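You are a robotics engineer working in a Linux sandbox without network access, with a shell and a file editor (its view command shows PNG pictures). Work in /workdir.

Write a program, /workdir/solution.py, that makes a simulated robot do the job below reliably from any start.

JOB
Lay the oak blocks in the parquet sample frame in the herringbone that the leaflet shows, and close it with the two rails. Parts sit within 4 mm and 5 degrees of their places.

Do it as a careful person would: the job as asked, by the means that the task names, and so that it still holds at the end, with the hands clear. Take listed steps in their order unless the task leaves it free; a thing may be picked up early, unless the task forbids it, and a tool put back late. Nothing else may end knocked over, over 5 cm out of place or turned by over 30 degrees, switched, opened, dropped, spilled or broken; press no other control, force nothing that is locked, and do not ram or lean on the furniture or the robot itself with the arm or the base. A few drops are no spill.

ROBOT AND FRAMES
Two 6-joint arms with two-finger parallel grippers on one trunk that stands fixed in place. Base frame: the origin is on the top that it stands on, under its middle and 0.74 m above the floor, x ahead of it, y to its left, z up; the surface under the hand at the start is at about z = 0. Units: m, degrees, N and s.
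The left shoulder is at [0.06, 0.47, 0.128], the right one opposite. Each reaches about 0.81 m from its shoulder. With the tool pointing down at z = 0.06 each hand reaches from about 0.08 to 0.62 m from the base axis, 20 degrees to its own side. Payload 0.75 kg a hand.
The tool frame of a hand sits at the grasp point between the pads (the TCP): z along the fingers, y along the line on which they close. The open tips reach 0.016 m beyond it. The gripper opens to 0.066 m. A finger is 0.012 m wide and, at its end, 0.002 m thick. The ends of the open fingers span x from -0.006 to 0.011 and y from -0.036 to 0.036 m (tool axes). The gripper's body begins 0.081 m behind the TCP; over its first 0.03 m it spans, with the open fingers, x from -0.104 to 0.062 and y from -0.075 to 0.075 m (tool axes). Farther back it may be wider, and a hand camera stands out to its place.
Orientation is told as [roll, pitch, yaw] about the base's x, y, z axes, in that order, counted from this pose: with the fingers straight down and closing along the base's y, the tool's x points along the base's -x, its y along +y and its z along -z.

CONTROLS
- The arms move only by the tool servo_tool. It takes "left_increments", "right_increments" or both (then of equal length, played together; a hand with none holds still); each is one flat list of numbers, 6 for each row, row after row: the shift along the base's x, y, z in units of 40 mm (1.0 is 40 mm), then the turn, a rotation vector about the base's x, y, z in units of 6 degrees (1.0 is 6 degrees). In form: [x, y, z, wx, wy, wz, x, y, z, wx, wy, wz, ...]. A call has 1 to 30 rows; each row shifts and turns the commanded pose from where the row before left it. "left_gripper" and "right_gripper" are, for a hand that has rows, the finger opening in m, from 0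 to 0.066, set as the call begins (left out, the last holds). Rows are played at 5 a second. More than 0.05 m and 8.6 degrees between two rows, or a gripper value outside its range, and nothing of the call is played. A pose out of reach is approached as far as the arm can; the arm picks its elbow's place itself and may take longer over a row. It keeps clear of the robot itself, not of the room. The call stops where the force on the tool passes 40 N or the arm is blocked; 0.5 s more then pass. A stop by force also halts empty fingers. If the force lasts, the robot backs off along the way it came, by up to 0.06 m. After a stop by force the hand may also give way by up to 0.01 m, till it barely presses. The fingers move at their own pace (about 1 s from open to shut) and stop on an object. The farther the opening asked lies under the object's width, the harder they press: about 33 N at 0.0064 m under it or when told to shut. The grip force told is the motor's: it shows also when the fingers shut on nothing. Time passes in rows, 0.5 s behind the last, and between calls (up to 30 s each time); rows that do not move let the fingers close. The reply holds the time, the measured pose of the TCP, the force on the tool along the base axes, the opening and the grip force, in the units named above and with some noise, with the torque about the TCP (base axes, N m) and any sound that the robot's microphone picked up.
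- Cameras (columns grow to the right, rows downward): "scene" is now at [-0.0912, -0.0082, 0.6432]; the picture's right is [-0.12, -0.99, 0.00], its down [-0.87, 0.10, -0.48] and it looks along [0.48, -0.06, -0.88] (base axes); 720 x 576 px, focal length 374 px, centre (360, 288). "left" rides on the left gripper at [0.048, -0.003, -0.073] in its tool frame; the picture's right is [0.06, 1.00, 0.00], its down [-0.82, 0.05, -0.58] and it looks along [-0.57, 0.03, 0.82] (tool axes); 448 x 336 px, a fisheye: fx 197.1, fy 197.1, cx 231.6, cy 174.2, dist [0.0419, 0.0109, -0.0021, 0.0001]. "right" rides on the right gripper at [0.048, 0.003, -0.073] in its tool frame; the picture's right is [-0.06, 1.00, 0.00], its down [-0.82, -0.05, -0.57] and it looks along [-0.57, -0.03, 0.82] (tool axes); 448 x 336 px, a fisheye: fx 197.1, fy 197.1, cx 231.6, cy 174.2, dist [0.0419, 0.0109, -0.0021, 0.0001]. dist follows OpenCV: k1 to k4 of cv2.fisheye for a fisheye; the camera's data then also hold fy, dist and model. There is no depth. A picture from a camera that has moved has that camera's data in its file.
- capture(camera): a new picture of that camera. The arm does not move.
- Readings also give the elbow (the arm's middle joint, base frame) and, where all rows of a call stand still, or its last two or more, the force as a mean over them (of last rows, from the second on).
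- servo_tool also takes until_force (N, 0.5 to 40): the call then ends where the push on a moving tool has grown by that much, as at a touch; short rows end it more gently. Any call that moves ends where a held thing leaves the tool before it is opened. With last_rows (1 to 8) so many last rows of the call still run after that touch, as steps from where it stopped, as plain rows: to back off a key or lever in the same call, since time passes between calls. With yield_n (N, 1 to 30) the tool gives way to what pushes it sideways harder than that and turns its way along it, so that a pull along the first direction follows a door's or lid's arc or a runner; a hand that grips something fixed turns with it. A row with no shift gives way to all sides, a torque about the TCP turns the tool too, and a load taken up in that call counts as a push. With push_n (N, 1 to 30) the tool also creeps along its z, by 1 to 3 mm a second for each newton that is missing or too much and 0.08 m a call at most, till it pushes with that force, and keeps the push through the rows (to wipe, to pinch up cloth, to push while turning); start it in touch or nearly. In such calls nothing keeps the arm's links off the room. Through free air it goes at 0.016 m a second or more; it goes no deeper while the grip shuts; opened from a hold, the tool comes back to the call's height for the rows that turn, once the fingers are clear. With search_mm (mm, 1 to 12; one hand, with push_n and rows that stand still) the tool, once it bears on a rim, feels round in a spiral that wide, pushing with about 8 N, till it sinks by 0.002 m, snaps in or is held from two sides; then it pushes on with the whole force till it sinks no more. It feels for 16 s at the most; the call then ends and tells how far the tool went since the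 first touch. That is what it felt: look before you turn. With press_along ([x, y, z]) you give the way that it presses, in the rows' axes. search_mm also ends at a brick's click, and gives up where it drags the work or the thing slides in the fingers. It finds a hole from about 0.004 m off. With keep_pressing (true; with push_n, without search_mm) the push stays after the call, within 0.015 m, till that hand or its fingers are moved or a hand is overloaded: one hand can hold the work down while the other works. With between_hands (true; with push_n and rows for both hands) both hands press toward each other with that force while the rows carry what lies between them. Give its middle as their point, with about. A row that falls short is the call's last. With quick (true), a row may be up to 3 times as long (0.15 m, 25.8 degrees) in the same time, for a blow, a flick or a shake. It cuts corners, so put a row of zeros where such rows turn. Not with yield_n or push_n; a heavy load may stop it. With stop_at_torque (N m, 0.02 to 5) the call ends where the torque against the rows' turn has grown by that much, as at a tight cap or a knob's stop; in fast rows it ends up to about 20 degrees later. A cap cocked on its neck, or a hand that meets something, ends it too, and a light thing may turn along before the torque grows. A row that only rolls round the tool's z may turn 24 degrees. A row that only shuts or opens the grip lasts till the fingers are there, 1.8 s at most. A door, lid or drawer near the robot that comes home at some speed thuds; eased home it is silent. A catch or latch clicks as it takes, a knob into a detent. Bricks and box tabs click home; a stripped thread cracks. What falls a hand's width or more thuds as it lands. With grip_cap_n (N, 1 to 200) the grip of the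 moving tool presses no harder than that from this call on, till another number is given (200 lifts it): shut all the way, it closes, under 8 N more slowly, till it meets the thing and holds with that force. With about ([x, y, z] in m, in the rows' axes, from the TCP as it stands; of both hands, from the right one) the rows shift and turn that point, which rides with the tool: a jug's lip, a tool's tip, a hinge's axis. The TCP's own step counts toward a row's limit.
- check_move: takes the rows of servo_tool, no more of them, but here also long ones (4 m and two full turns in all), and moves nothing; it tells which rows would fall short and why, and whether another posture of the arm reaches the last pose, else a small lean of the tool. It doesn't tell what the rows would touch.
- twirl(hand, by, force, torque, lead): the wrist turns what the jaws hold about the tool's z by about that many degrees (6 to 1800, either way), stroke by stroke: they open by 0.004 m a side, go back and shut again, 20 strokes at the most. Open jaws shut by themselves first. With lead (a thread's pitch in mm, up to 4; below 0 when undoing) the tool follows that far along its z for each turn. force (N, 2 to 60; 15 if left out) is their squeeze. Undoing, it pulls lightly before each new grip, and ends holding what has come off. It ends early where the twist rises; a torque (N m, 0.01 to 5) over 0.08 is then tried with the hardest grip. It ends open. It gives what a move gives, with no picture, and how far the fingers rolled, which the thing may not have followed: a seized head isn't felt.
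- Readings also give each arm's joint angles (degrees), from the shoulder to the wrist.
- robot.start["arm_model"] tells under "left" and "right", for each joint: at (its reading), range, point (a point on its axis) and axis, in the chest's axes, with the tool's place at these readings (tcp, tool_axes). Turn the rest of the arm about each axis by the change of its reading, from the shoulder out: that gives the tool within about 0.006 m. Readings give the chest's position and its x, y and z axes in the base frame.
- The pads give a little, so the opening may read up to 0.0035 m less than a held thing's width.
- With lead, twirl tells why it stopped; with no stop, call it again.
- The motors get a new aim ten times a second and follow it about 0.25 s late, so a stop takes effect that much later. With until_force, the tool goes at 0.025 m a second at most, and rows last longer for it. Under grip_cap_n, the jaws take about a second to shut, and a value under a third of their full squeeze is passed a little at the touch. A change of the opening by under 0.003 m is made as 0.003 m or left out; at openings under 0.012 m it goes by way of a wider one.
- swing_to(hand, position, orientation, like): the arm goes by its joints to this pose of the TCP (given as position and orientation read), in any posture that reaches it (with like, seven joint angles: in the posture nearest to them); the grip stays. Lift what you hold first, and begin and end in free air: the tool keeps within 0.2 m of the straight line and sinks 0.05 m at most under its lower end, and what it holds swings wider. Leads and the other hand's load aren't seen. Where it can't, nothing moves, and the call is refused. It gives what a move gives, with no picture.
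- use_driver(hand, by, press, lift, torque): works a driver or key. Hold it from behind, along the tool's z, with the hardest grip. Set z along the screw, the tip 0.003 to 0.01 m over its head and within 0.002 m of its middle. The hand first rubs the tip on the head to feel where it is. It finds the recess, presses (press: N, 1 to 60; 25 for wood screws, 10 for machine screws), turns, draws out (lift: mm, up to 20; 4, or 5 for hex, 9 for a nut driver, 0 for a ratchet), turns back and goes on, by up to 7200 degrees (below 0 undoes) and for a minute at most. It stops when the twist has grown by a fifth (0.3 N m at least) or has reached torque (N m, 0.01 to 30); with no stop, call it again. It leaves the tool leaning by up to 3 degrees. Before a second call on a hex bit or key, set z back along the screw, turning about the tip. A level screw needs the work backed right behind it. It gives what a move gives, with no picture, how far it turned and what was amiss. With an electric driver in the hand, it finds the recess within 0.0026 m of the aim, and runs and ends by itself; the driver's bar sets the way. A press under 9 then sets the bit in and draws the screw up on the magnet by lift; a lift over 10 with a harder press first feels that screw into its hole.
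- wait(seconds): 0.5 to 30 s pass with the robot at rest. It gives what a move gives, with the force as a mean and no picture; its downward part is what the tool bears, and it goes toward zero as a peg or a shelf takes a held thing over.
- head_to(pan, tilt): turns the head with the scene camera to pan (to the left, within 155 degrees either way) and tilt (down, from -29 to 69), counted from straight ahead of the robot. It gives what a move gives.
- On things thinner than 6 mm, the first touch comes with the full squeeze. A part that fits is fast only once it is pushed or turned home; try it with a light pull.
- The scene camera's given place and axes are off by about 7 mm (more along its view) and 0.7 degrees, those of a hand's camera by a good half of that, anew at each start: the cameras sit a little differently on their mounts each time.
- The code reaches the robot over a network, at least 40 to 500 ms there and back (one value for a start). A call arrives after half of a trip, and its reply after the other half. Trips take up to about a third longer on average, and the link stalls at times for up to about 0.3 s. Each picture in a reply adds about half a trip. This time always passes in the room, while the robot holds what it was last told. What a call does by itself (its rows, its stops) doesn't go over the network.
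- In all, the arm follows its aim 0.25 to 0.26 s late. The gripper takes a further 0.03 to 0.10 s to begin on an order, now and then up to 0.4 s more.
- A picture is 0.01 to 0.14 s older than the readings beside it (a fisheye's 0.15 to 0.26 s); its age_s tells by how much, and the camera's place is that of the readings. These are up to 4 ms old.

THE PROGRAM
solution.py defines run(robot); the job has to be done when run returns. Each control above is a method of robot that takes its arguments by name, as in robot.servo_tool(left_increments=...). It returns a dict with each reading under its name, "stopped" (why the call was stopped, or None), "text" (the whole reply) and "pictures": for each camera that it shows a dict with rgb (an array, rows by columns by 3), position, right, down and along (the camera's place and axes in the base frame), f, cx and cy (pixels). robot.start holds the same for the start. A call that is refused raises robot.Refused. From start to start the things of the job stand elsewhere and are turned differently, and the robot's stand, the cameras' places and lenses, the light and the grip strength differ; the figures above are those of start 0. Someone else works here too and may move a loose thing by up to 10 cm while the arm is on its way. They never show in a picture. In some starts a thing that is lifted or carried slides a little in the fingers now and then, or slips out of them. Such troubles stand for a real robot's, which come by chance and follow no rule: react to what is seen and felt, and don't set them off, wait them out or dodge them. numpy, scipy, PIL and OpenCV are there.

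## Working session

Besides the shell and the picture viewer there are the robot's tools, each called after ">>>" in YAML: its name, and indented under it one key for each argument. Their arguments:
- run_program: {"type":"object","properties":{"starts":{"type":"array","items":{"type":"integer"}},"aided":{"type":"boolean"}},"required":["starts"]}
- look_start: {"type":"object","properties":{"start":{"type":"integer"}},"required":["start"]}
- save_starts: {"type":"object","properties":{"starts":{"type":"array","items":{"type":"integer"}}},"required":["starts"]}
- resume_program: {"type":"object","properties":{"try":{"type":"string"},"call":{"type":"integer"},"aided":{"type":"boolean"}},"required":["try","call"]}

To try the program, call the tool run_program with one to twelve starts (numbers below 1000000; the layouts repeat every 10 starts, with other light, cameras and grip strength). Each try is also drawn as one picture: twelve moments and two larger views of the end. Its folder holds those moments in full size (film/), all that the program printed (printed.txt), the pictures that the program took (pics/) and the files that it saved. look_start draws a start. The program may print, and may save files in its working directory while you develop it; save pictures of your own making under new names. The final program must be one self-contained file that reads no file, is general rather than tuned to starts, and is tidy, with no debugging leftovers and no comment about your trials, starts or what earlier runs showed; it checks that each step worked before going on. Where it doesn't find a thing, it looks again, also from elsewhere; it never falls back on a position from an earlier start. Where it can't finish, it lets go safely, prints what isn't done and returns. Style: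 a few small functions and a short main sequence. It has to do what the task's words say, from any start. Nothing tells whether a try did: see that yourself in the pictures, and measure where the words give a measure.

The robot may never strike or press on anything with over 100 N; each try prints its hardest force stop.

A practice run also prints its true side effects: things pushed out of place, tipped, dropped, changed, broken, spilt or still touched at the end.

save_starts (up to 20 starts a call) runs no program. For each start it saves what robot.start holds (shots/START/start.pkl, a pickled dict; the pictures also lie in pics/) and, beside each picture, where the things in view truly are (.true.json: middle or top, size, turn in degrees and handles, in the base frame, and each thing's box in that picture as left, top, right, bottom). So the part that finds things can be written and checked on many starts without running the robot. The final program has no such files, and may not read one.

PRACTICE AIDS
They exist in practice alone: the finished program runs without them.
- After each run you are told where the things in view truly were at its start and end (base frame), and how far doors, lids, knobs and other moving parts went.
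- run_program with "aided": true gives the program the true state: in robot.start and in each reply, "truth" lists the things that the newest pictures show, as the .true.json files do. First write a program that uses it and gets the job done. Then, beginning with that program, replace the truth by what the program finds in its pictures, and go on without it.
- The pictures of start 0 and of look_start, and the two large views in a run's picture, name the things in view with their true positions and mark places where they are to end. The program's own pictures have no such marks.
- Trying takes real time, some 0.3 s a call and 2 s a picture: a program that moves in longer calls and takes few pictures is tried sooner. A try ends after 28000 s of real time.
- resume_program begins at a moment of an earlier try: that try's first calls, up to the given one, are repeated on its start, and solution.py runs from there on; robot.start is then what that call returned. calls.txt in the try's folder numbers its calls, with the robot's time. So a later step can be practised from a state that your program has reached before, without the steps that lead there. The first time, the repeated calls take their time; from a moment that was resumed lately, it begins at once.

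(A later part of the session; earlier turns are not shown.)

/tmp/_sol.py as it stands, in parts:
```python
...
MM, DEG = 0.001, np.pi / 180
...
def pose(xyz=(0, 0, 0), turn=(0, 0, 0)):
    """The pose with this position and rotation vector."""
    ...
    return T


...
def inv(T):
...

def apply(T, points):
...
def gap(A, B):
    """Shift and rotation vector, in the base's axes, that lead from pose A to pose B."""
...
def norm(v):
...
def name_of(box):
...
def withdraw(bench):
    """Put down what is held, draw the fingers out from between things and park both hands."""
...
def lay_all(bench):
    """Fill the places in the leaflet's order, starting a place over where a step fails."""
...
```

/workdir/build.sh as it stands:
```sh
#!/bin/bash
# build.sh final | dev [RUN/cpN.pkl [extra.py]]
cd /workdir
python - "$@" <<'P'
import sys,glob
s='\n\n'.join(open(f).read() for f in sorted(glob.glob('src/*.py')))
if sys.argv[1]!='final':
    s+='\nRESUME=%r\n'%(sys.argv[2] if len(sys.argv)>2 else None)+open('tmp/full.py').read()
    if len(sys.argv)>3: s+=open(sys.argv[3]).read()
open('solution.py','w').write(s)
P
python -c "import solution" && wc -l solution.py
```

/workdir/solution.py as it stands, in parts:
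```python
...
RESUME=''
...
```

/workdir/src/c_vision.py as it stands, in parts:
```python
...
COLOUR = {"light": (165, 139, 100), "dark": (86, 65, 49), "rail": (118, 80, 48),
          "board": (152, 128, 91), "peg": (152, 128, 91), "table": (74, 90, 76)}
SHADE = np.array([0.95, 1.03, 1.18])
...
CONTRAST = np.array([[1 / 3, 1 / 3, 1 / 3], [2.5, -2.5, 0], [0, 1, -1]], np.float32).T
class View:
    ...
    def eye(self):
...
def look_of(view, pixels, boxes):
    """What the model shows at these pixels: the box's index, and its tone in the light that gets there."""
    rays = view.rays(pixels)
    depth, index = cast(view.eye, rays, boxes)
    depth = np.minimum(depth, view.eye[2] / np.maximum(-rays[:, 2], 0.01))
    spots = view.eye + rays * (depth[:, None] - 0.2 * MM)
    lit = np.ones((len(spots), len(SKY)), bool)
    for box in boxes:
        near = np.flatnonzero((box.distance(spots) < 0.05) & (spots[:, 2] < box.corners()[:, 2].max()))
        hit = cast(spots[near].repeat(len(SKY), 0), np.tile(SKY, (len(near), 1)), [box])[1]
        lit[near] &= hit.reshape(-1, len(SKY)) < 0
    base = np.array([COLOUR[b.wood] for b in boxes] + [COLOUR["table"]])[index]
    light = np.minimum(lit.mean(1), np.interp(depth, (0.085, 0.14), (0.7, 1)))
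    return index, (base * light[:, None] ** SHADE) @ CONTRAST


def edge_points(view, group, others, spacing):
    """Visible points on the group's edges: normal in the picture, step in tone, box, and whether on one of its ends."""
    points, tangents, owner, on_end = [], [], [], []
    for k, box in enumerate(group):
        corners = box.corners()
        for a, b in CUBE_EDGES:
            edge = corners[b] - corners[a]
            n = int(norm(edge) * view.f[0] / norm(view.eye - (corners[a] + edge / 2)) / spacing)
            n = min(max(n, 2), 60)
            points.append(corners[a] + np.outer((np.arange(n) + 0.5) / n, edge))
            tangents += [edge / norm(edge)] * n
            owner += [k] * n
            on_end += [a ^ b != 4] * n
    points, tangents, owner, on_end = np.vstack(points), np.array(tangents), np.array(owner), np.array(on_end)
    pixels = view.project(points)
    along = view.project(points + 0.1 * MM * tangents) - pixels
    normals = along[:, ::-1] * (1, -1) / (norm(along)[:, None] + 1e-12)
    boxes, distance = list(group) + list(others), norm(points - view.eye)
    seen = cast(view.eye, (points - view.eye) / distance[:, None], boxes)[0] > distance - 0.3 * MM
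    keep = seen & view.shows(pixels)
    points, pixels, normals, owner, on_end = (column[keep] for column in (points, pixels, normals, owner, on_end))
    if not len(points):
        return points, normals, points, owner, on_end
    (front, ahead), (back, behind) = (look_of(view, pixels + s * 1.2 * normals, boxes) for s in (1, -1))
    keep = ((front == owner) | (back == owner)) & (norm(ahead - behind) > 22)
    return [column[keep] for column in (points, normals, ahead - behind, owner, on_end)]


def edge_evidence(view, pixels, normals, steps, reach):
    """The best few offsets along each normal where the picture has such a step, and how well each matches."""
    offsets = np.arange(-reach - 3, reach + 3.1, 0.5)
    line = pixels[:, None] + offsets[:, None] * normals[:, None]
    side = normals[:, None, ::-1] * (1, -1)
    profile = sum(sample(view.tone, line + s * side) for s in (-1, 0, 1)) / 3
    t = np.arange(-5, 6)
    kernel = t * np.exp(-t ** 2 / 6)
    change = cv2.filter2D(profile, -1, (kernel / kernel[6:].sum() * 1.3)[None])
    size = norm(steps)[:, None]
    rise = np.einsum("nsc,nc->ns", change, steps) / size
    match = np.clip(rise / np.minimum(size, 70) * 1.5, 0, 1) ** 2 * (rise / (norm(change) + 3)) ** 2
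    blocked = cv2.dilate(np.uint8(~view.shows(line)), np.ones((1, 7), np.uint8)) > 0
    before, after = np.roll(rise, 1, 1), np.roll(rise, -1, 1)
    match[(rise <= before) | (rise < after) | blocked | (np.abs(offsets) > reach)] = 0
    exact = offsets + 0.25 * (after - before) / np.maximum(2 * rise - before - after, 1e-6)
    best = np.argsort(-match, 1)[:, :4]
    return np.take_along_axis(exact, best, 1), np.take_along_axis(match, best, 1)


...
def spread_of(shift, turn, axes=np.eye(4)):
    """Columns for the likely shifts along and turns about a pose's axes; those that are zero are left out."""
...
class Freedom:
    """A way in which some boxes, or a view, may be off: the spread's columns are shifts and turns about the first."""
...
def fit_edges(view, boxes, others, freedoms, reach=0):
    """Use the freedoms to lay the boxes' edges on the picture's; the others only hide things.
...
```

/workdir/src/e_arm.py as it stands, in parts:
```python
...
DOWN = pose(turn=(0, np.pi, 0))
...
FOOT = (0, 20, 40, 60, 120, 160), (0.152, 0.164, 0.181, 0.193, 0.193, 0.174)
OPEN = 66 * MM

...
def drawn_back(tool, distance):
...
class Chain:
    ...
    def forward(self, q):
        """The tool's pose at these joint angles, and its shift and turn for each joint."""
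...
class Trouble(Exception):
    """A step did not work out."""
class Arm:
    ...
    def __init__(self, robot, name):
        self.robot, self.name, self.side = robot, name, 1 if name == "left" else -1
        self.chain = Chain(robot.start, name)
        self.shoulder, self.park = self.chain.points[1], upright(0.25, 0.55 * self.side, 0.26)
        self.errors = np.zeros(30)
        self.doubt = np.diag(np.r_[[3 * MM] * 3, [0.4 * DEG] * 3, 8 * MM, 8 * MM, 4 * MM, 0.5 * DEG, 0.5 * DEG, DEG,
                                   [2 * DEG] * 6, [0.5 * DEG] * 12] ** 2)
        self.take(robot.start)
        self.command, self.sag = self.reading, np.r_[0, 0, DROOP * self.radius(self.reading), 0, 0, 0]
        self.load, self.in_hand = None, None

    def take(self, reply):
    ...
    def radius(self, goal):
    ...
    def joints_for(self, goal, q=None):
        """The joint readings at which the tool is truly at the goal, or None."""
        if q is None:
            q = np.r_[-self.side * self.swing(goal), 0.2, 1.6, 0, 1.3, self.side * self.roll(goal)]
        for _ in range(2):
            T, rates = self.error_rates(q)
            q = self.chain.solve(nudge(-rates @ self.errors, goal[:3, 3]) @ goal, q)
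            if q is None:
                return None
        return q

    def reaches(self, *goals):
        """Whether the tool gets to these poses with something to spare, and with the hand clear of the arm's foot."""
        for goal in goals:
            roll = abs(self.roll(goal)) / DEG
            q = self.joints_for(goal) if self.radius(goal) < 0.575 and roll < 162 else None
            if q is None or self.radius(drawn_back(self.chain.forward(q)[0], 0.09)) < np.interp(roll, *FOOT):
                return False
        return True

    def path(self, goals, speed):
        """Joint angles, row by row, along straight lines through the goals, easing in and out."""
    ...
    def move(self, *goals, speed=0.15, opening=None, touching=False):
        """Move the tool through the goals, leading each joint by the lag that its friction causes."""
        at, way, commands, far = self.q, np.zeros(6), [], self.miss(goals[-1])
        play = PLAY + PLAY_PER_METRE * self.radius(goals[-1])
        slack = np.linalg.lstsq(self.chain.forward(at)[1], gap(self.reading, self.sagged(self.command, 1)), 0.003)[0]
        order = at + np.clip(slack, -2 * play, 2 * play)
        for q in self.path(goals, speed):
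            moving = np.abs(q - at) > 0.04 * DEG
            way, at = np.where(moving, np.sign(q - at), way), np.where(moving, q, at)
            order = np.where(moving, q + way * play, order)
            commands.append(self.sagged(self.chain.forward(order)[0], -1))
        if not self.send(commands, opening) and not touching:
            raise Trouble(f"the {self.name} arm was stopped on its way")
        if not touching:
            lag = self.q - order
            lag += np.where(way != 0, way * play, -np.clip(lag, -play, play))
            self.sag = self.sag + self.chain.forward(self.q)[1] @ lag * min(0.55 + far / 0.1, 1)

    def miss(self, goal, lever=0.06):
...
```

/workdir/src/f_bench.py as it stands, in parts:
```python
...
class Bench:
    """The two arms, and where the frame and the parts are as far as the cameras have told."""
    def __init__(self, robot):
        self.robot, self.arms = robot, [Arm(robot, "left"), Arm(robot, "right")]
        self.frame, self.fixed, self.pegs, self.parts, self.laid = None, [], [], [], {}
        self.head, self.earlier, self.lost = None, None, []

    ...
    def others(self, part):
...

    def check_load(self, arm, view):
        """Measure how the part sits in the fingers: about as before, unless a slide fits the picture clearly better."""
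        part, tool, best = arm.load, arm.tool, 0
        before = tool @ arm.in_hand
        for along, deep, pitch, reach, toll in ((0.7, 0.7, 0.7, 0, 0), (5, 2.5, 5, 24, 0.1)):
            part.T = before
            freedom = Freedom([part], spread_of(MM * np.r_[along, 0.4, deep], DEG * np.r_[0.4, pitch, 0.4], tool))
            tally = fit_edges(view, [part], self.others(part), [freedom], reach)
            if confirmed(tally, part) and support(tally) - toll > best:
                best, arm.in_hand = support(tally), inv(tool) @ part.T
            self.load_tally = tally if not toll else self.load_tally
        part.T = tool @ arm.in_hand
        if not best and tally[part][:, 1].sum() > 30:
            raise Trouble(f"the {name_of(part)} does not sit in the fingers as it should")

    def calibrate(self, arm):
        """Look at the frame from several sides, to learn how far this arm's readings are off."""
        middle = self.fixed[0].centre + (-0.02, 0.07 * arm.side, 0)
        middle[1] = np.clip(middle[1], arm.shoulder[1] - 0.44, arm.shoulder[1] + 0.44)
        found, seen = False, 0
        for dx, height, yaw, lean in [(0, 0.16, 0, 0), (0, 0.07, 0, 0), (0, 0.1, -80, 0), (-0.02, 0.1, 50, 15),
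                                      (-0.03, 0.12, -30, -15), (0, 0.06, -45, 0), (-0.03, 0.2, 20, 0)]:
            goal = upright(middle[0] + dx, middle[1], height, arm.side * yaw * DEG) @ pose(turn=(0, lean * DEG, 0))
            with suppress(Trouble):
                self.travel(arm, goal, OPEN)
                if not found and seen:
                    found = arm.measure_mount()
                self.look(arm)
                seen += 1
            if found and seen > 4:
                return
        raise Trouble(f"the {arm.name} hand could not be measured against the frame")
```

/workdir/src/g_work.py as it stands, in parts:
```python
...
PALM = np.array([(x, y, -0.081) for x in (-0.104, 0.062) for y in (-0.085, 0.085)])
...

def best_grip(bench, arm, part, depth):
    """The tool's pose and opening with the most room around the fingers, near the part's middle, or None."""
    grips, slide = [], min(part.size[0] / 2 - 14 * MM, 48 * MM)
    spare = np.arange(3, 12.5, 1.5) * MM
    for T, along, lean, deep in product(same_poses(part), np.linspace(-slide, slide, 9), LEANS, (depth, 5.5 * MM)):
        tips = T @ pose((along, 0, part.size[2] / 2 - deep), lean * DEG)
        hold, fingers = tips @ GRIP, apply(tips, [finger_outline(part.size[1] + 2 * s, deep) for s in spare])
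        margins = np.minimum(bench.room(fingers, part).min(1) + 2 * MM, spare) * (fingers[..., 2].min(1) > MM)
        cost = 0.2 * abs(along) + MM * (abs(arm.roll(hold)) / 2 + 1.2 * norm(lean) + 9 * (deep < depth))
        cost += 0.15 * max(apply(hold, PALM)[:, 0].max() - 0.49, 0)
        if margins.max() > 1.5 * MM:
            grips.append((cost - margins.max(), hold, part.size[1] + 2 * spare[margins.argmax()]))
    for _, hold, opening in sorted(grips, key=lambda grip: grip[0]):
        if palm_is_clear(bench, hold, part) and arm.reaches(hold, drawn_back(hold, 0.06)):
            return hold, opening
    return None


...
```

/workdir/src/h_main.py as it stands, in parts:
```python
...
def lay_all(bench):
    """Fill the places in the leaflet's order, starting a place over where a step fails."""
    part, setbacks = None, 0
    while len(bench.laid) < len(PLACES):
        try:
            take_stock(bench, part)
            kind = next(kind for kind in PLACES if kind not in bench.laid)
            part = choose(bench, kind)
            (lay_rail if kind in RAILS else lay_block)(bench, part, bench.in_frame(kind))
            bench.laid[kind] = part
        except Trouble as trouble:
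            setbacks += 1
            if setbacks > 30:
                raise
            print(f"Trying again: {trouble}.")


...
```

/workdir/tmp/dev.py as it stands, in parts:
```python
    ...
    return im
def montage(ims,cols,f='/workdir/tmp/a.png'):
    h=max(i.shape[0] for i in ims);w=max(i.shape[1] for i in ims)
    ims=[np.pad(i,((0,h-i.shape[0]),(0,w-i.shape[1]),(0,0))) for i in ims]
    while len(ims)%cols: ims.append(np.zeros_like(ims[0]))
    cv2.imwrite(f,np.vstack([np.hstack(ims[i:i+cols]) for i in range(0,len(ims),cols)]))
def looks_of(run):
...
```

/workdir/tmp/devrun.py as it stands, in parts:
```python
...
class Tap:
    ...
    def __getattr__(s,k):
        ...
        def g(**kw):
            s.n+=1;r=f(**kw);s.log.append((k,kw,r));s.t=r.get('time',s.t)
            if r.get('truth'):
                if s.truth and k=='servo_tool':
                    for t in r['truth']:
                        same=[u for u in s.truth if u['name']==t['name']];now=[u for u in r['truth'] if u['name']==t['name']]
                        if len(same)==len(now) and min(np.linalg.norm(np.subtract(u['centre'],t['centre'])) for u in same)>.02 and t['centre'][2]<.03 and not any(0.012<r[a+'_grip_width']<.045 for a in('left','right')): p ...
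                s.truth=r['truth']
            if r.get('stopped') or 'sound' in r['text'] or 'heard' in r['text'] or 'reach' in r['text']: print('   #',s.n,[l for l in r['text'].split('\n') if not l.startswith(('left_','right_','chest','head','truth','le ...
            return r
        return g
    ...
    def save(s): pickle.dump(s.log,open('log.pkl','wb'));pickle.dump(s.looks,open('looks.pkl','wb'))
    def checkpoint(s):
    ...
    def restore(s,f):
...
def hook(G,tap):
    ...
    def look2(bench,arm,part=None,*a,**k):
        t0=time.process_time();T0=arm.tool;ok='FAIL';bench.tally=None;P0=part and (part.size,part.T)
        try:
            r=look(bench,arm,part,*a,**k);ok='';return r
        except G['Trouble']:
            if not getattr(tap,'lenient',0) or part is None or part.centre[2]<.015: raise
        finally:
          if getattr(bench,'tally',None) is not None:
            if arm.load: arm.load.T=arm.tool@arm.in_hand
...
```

```bash
cd /workdir && cat > tmp/sub.py <<'P'
def sub(f,a,b):
    f='/workdir/src/'+f;s=open(f).read();assert s.count(a)==1,(f,a,s.count(a));open(f,'w').write(s.replace(a,b))
def between(f,a,b,new):
    f='/workdir/src/'+f;s=open(f).read();i=s.index(a);j=s.index(b,i) if b else len(s);open(f,'w').write(s[:i]+new+s[j:])
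P
python - <<'P'
import sys;sys.path.insert(0,'/workdir/tmp')
from sub import *
sub('c_vision.py','''"table": (74, 90, 76)}''','''"table": (74, 90, 76), "paper": (185, 178, 160)}
LEAFLET_FROM = 0.44''')
sub('c_vision.py','''    """What the model shows at these pixels: the box's index, and its tone in the light that gets there."""''',
'''    """What the model shows at these pixels: the box's index, and its tone without and with the leaflet behind."""''')
sub('c_vision.py','''    light = np.minimum(lit.mean(1), np.interp(depth, (0.085, 0.14), (0.7, 1)))
    return index, (base * light[:, None] ** SHADE) @ CONTRAST
''','''    behind = (index < 0) & (spots[:, 0] > LEAFLET_FROM) & (np.abs(spots[:, 1]) < 0.8 * spots[:, 0])
    base = np.stack([base, np.where(behind[:, None], COLOUR["paper"], base)], 1)
    light = np.minimum(lit.mean(1), np.interp(depth, (0.085, 0.14), (0.7, 1)))
    return index, (base * light[:, None, None] ** SHADE) @ CONTRAST
''')
sub('c_vision.py','''(norm(ahead - behind) > 22)''','''(norm(ahead - behind).min(1) > 22)''')
sub('c_vision.py','''    size = norm(steps)[:, None]
    rise = np.einsum("nsc,nc->ns", change, steps) / size
    match = np.clip(rise / np.minimum(size, 70) * 1.5, 0, 1) ** 2 * (rise / (norm(change) + 3)) ** 2
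''','''    size = norm(steps)[:, None]
    rise = np.einsum("nsc,nkc->nsk", change, steps) / size
    match = np.clip(rise / np.minimum(size, 70) * 1.5, 0, 1) ** 2 * (rise / (norm(change)[..., None] + 3)) ** 2
    rise, match = rise.max(2), match.max(2)
''')
between('f_bench.py','    def check_load','    def calibrate','''    def check_load(self, arm, view):
        """Measure how the part sits in the fingers: about as before, unless a slide fits the picture clearly better."""
        part, tool, best = arm.load, arm.tool, 0.35
        before, fitted = tool @ arm.in_hand, None
        for along, deep, pitch, reach, toll in ((0.7, 0.7, 0.7, 0, 0), (5, 2.5, 5, 24, 0.12)):
            part.T = before
            freedom = Freedom([part], spread_of(MM * np.r_[along, 0.4, deep], DEG * np.r_[0.4, pitch, 0.4], tool))
            tally = fit_edges(view, [part], self.others(part), [freedom], reach)
            score = np.mean([(found + 2) / (total + 2) for found, total in tally[part]]) - toll
            if score > best:
                best, fitted = score, part.T
                self.load_tally = tally
        part.T = before if fitted is None else fitted
        arm.in_hand = inv(tool) @ part.T
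        if fitted is None:
            raise Trouble(f"the {name_of(part)} does not sit in the fingers as it should")

''')
sub('e_arm.py','''        """Whether the tool gets to these poses with something to spare, and with the hand clear of the arm's foot."""''',
'''        """Whether the tool gets to these poses with something to spare, clear of the arm's foot and the head's pole."""''')
sub('e_arm.py','''            if q is None or self.radius(drawn_back(self.chain.forward(q)[0], 0.09)) < np.interp(roll, *FOOT):
                return False
''','''            if q is None:
                return False
            wrist = drawn_back(self.chain.forward(q)[0], 0.1)
            if self.radius(wrist) < np.interp(roll, *FOOT) or norm(wrist[:2, 3]) < POLE:
                return False
''')
sub('e_arm.py','''OPEN = 66 * MM''','''POLE, OPEN = 0.12, 66 * MM''')
sub('e_arm.py','''        self.load, self.in_hand = None, None
''','''        self.load, self.in_hand, self.aim = None, None, self.park
''')
sub('e_arm.py','''        at, way, commands, far = self.q, np.zeros(6), [], self.miss(goals[-1])
''','''        at, way, commands, far, self.aim = self.q, np.zeros(6), [], self.miss(goals[-1]), goals[-1]
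''')
sub('f_bench.py','''self.head, self.earlier, self.lost = None, None, []''','''self.head, self.earlier, self.lost, self.failed_aims = None, None, [], []''')
sub('g_work.py','''        cost += 0.15 * max(apply(hold, PALM)[:, 0].max() - 0.49, 0)
''','''        cost += 0.15 * max(apply(hold, PALM)[:, 0].max() - 0.49, 0)
        cost += 8 * MM * sum(in_line(hold, aim) for aim in bench.failed_aims)
''')
sub('g_work.py','''def best_grip(''','''def in_line(tool, other):
    """Whether two poses of the tool differ by little but a shift along the fingers."""
    between = inv(tool) @ other
    return norm(between[:2, 3]) + 0.1 * norm(between[:3, 1:3] - np.eye(3)[:, 1:]).max() < 0.013


def best_grip(''')
sub('h_main.py','''            setbacks += 1
            if setbacks > 30:
                raise
''','''            bench.failed_aims += [arm.aim for arm in bench.arms]
            setbacks += 1
            if setbacks > 30:
                raise
''')
P
cat > tmp/t_load.py <<'P'
import sys;sys.path.insert(0,'/workdir/tmp')
from dev import *
import types
for run in sys.argv[1:]:
  for i,(v,bs,L) in enumerate(looks_of(run)):
    if L['load'] is None: continue
    p=bs[L['load']];T0=p.T;line=''
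    hand=T0@DOWN
    for slide,pitch in ((0,0),(4,0),(-7,0),(0,6)):
        a=types.SimpleNamespace(load=p,tool=hand,in_hand=inv(hand)@T0@pose((slide*MM,0,0),(0,pitch*DEG,0)))
        b=types.SimpleNamespace(others=lambda q:[x for x in bs if x is not q])
        try: Bench.check_load(b,a,v);g=gap(np.eye(4),inv(T0)@p.T);line+=' | %5.1f %5.1f %5.1f'%(g[0]*1e3,g[2]*1e3,g[4]/DEG)+(' '+str(b.load_tally[p].ravel()) if (slide,pitch)==(0,0) else '')
        except Trouble: line+=' | trouble'
    print(run,i,name_of(p).ljust(18),line)
P
python tmp/t_load.py 021_start13
```

```text
021_start13 11 long dark block     |   0.1   0.2   0.1 [87 89 16 17] |   1.7  -0.1   0.5 |   0.2   0.2   0.1 |   0.8   0.1   0.4
021_start13 12 long dark block     |   0.0   0.1   0.0 [85 86 16 17] |   1.7  -0.3   0.5 |  -0.1   0.1   0.0 |   0.7  -0.1   0.4
021_start13 16 short dark block    |  -0.1   0.3   0.0 [63 65 49 49] |  -0.1   0.3   0.0 |  -0.1   0.3   0.0 |  -0.2   0.4   0.6
021_start13 17 short dark block    |   0.2  -0.1   0.1 [43 47 35 35] |   0.2  -0.0   0.2 |   0.2  -0.0   0.2 |   0.4   1.3   2.8
021_start13 22 square dark block   |  -0.1  -0.1   0.3 [14 17 66 66] |  -0.1  -0.1   0.6 |  -0.1  -0.1   0.6 |  -0.1  -0.1   0.7
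021_start13 23 square dark block   |   0.2  -0.1  -0.0 [13 15 66 66] |   0.2  -0.2   0.1 |   0.2  -0.1  -0.1 |   0.2  -0.1   0.0
021_start13 25 square dark block   |  -0.1   0.0   0.1 [12 14 62 62] |  -0.0  -0.0   0.2 |  -0.1   0.1   0.4 |  -0.1   0.1   0.6
021_start13 26 square dark block   |   0.1   0.0   0.0 [11 13 30 41] |   0.1   0.0   0.2 |   0.1   0.1   0.1 |   0.1   0.1   0.5
021_start13 30 long light block    |   0.0   0.1  -0.0 [90 92 19 21] |   0.0   0.1  -0.0 |  -0.0   0.1  -0.0 |   0.1   0.2   0.3
021_start13 31 long light block    |   0.0   0.1   0.2 [65 66 19 21] |   0.2   0.3   0.5 |   0.1   0.2   0.4 |   1.0   1.9   2.8
021_start13 35 long light block    |  -0.0   0.1   0.0 [89 90 20 22] |  -0.0   0.1   0.0 |  -0.0   0.1  -0.0 |   0.1   0.1   0.3
021_start13 36 long light block    |   0.4  -0.0   0.1 [45 46 15 22] |   2.1  -0.2   0.8 |   0.1   0.3   0.2 |  -0.1   0.5   0.4
021_start13 40 long light block    |   0.0  -0.0   0.0 [88 92 17 19] |   0.1  -0.0   0.0 |   0.0  -0.0   0.0 |   0.6  -0.1   0.3
021_start13 41 long light block    |   0.7  -0.1  -0.2 [38 42 16 16] |   2.6  -0.1   0.7 |   0.9  -0.5  -0.5 |   1.3  -0.0   0.2
021_start13 42 long light block    |  -0.2   0.1   0.0 [56 57 16 16] |   1.7  -0.2   0.7 |  -0.4   0.1  -0.1 |   0.8   2.1   2.8
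021_start13 46 long light block    |   0.2  -0.1   0.1 [85 88 16 16] |   1.7  -0.3   0.5 |   0.2  -0.1   0.1 |   0.8  -0.1   0.5
021_start13 47 long light block    |  -0.1  -0.1  -0.1 [44 45 15 16] |   1.7  -0.0   0.8 |  -0.5  -0.5  -0.8 |   1.3   1.7   2.7
021_start13 53 square dark block   |  -0.0  -0.0   0.3 [12 14 63 63] |   0.1  -0.1   0.4 |   0.0  -0.0   0.7 |   0.0   0.0   0.8
021_start13 54 square dark block   |  -0.0   0.1   0.1 [14 16 58 59] |   0.1   0.0   0.3 |  -0.0   0.1   0.2 |   0.0   0.1   0.4
021_start13 58 short dark block    |  -0.0   0.1  -0.0 [57 60 87 87] |  -0.0   0.1  -0.0 |  -0.0   0.1  -0.0 |   0.2   0.3   1.1
021_start13 59 short dark block    |  -0.1  -0.1  -0.1 [32 35 65 68] |  -0.1  -0.2  -0.1 |  -0.1  -0.2  -0.1 |   0.2   1.2   3.0
021_start13 63 long dark block     |  -0.0   0.1  -0.0 [89 94 19 22] |  -0.0   0.1  -0.0 |  -0.0   0.1  -0.0 |   0.1   0.1   0.3
021_start13 64 long dark block     |  -0.0  -0.2   0.0 [64 65 15 21] |   0.3   0.6  -1.0 |  -0.0  -0.2  -0.0 |   0.8   1.2   2.2
021_start13 68 long dark block     |  -0.0   0.0  -0.0 [90 92 17 19] |   0.0   0.0   0.0 |   0.1  -0.0   0.0 |   0.3   0.0   0.4
021_start13 69 long dark block     |   0.0   0.0   0.0 [65 67 15 21] |   0.1   0.0   0.1 |  -0.0   0.0  -0.0 |   1.3   1.4   2.4
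021_start13 73 square light block  |  -0.0   0.1  -0.1 [14 17 94 94] |   0.0   0.0   0.1 |  -0.0   0.1  -0.1 |  -0.1   0.2   0.7
021_start13 74 square light block  |   0.1  -0.1  -0.0 [14 17 83 94] |   0.2  -0.2  -0.0 |   0.1  -0.1  -0.0 |   0.4   0.3   4.1
021_start13 76 square light block  |  -0.1  -0.0  -0.3 [15 17 75 81] |   0.0  -0.1  -0.3 |  -0.1  -0.0  -0.4 |  -0.1  -0.0  -0.3
021_start13 77 square light block  |  -0.1   0.0   0.1 [ 5 10 35 38] |  -0.1  -0.1  -0.1 |  -0.1  -0.0   0.0 |  -0.9   1.7   4.8
021_start13 84 short rail          |   0.3  -0.0  -0.0 [70 75  7  7] |   3.3  -0.4   0.6 |   0.8  -0.1   0.1 |   1.4  -0.2   0.3
021_start13 85 short rail          |   0.3  -0.1   0.0 [70 73  7  7] |   3.3  -0.5   0.7 |   1.0  -0.2   0.2 |   1.6  -0.3   0.4
021_start13 87 short rail          |   0.3  -0.1   0.1 [77 81  7  7] |   3.3  -0.6   0.8 |   0.8  -0.2   0.2 |   1.5  -0.2   0.4
021_start13 88 short rail          |   0.1   0.6   0.5 [68 74  7  7] |   3.2   0.0   1.3 |  -0.0   0.8   0.6 |   0.8   0.6   0.9
021_start13 98 long rail           |   0.2  -0.1  -0.1 [70 73  4  4] |   3.9  -0.3   0.3 |  -6.4   0.1  -0.8 |   2.6  -0.2   0.2
021_start13 99 long rail           |   0.0  -0.0  -0.0 [58 70  4  4] |   3.9  -0.2   0.4 |  -6.7   0.4  -0.8 |   1.1  -0.1   0.1
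```

```bash
cd /workdir && cat > tmp/full.py <<'P'
import sys; sys.path.insert(0,'/workdir/tmp')
import devrun
_run,_stock=run,take_stock
def take_stock(bench,part):
    bench.robot.bench=bench;bench.robot.checkpoint();_stock(bench,part)
def run(robot):
    out=sys.stdout;sys.stdout=open('dev.txt','w',buffering=1)
    robot=devrun.Tap(robot);devrun.hook(globals(),robot)
    try:
        if RESUME:
            bench=robot.restore('/workdir/runs/'+RESUME);resumed(bench)
        else: _run(robot)
    finally:
        robot.save();sys.stdout=out
        L=[l for l in open('dev.txt') if l.startswith(('Try','Giv','Not','All')) or 'MOVED' in l];print(''.join(L[:8]+L[8:][-2:]),len(L))
def resumed(bench):
    lay_all(bench);withdraw(bench);print('All done')
P
python - <<'P'
f='/workdir/tmp/devrun.py';s=open(f).read()
s=s.replace("for u in same)>.02 and","for u in same)>.02 and abs(s.n-getattr(s,'shut',-9))>1 and").replace("                s.truth=r['truth']\n","                s.truth=r['truth']\n            if min(r.get(a+'_grip_width',1) for a in('left','right'))<.005: s.shut=s.n\n")
s=s.replace("if s.truth and k=='servo_tool':","if s.truth and k=='servo_tool' and min(r[a+'_grip_width'] for a in('left','right'))>.005:")
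s=s.replace("bench.tally=None;","bench.tally=None;bench.load_tally=None;")
open(f,'w').write(s)
P
./build.sh dev
```

```text
1515 solution.py
```

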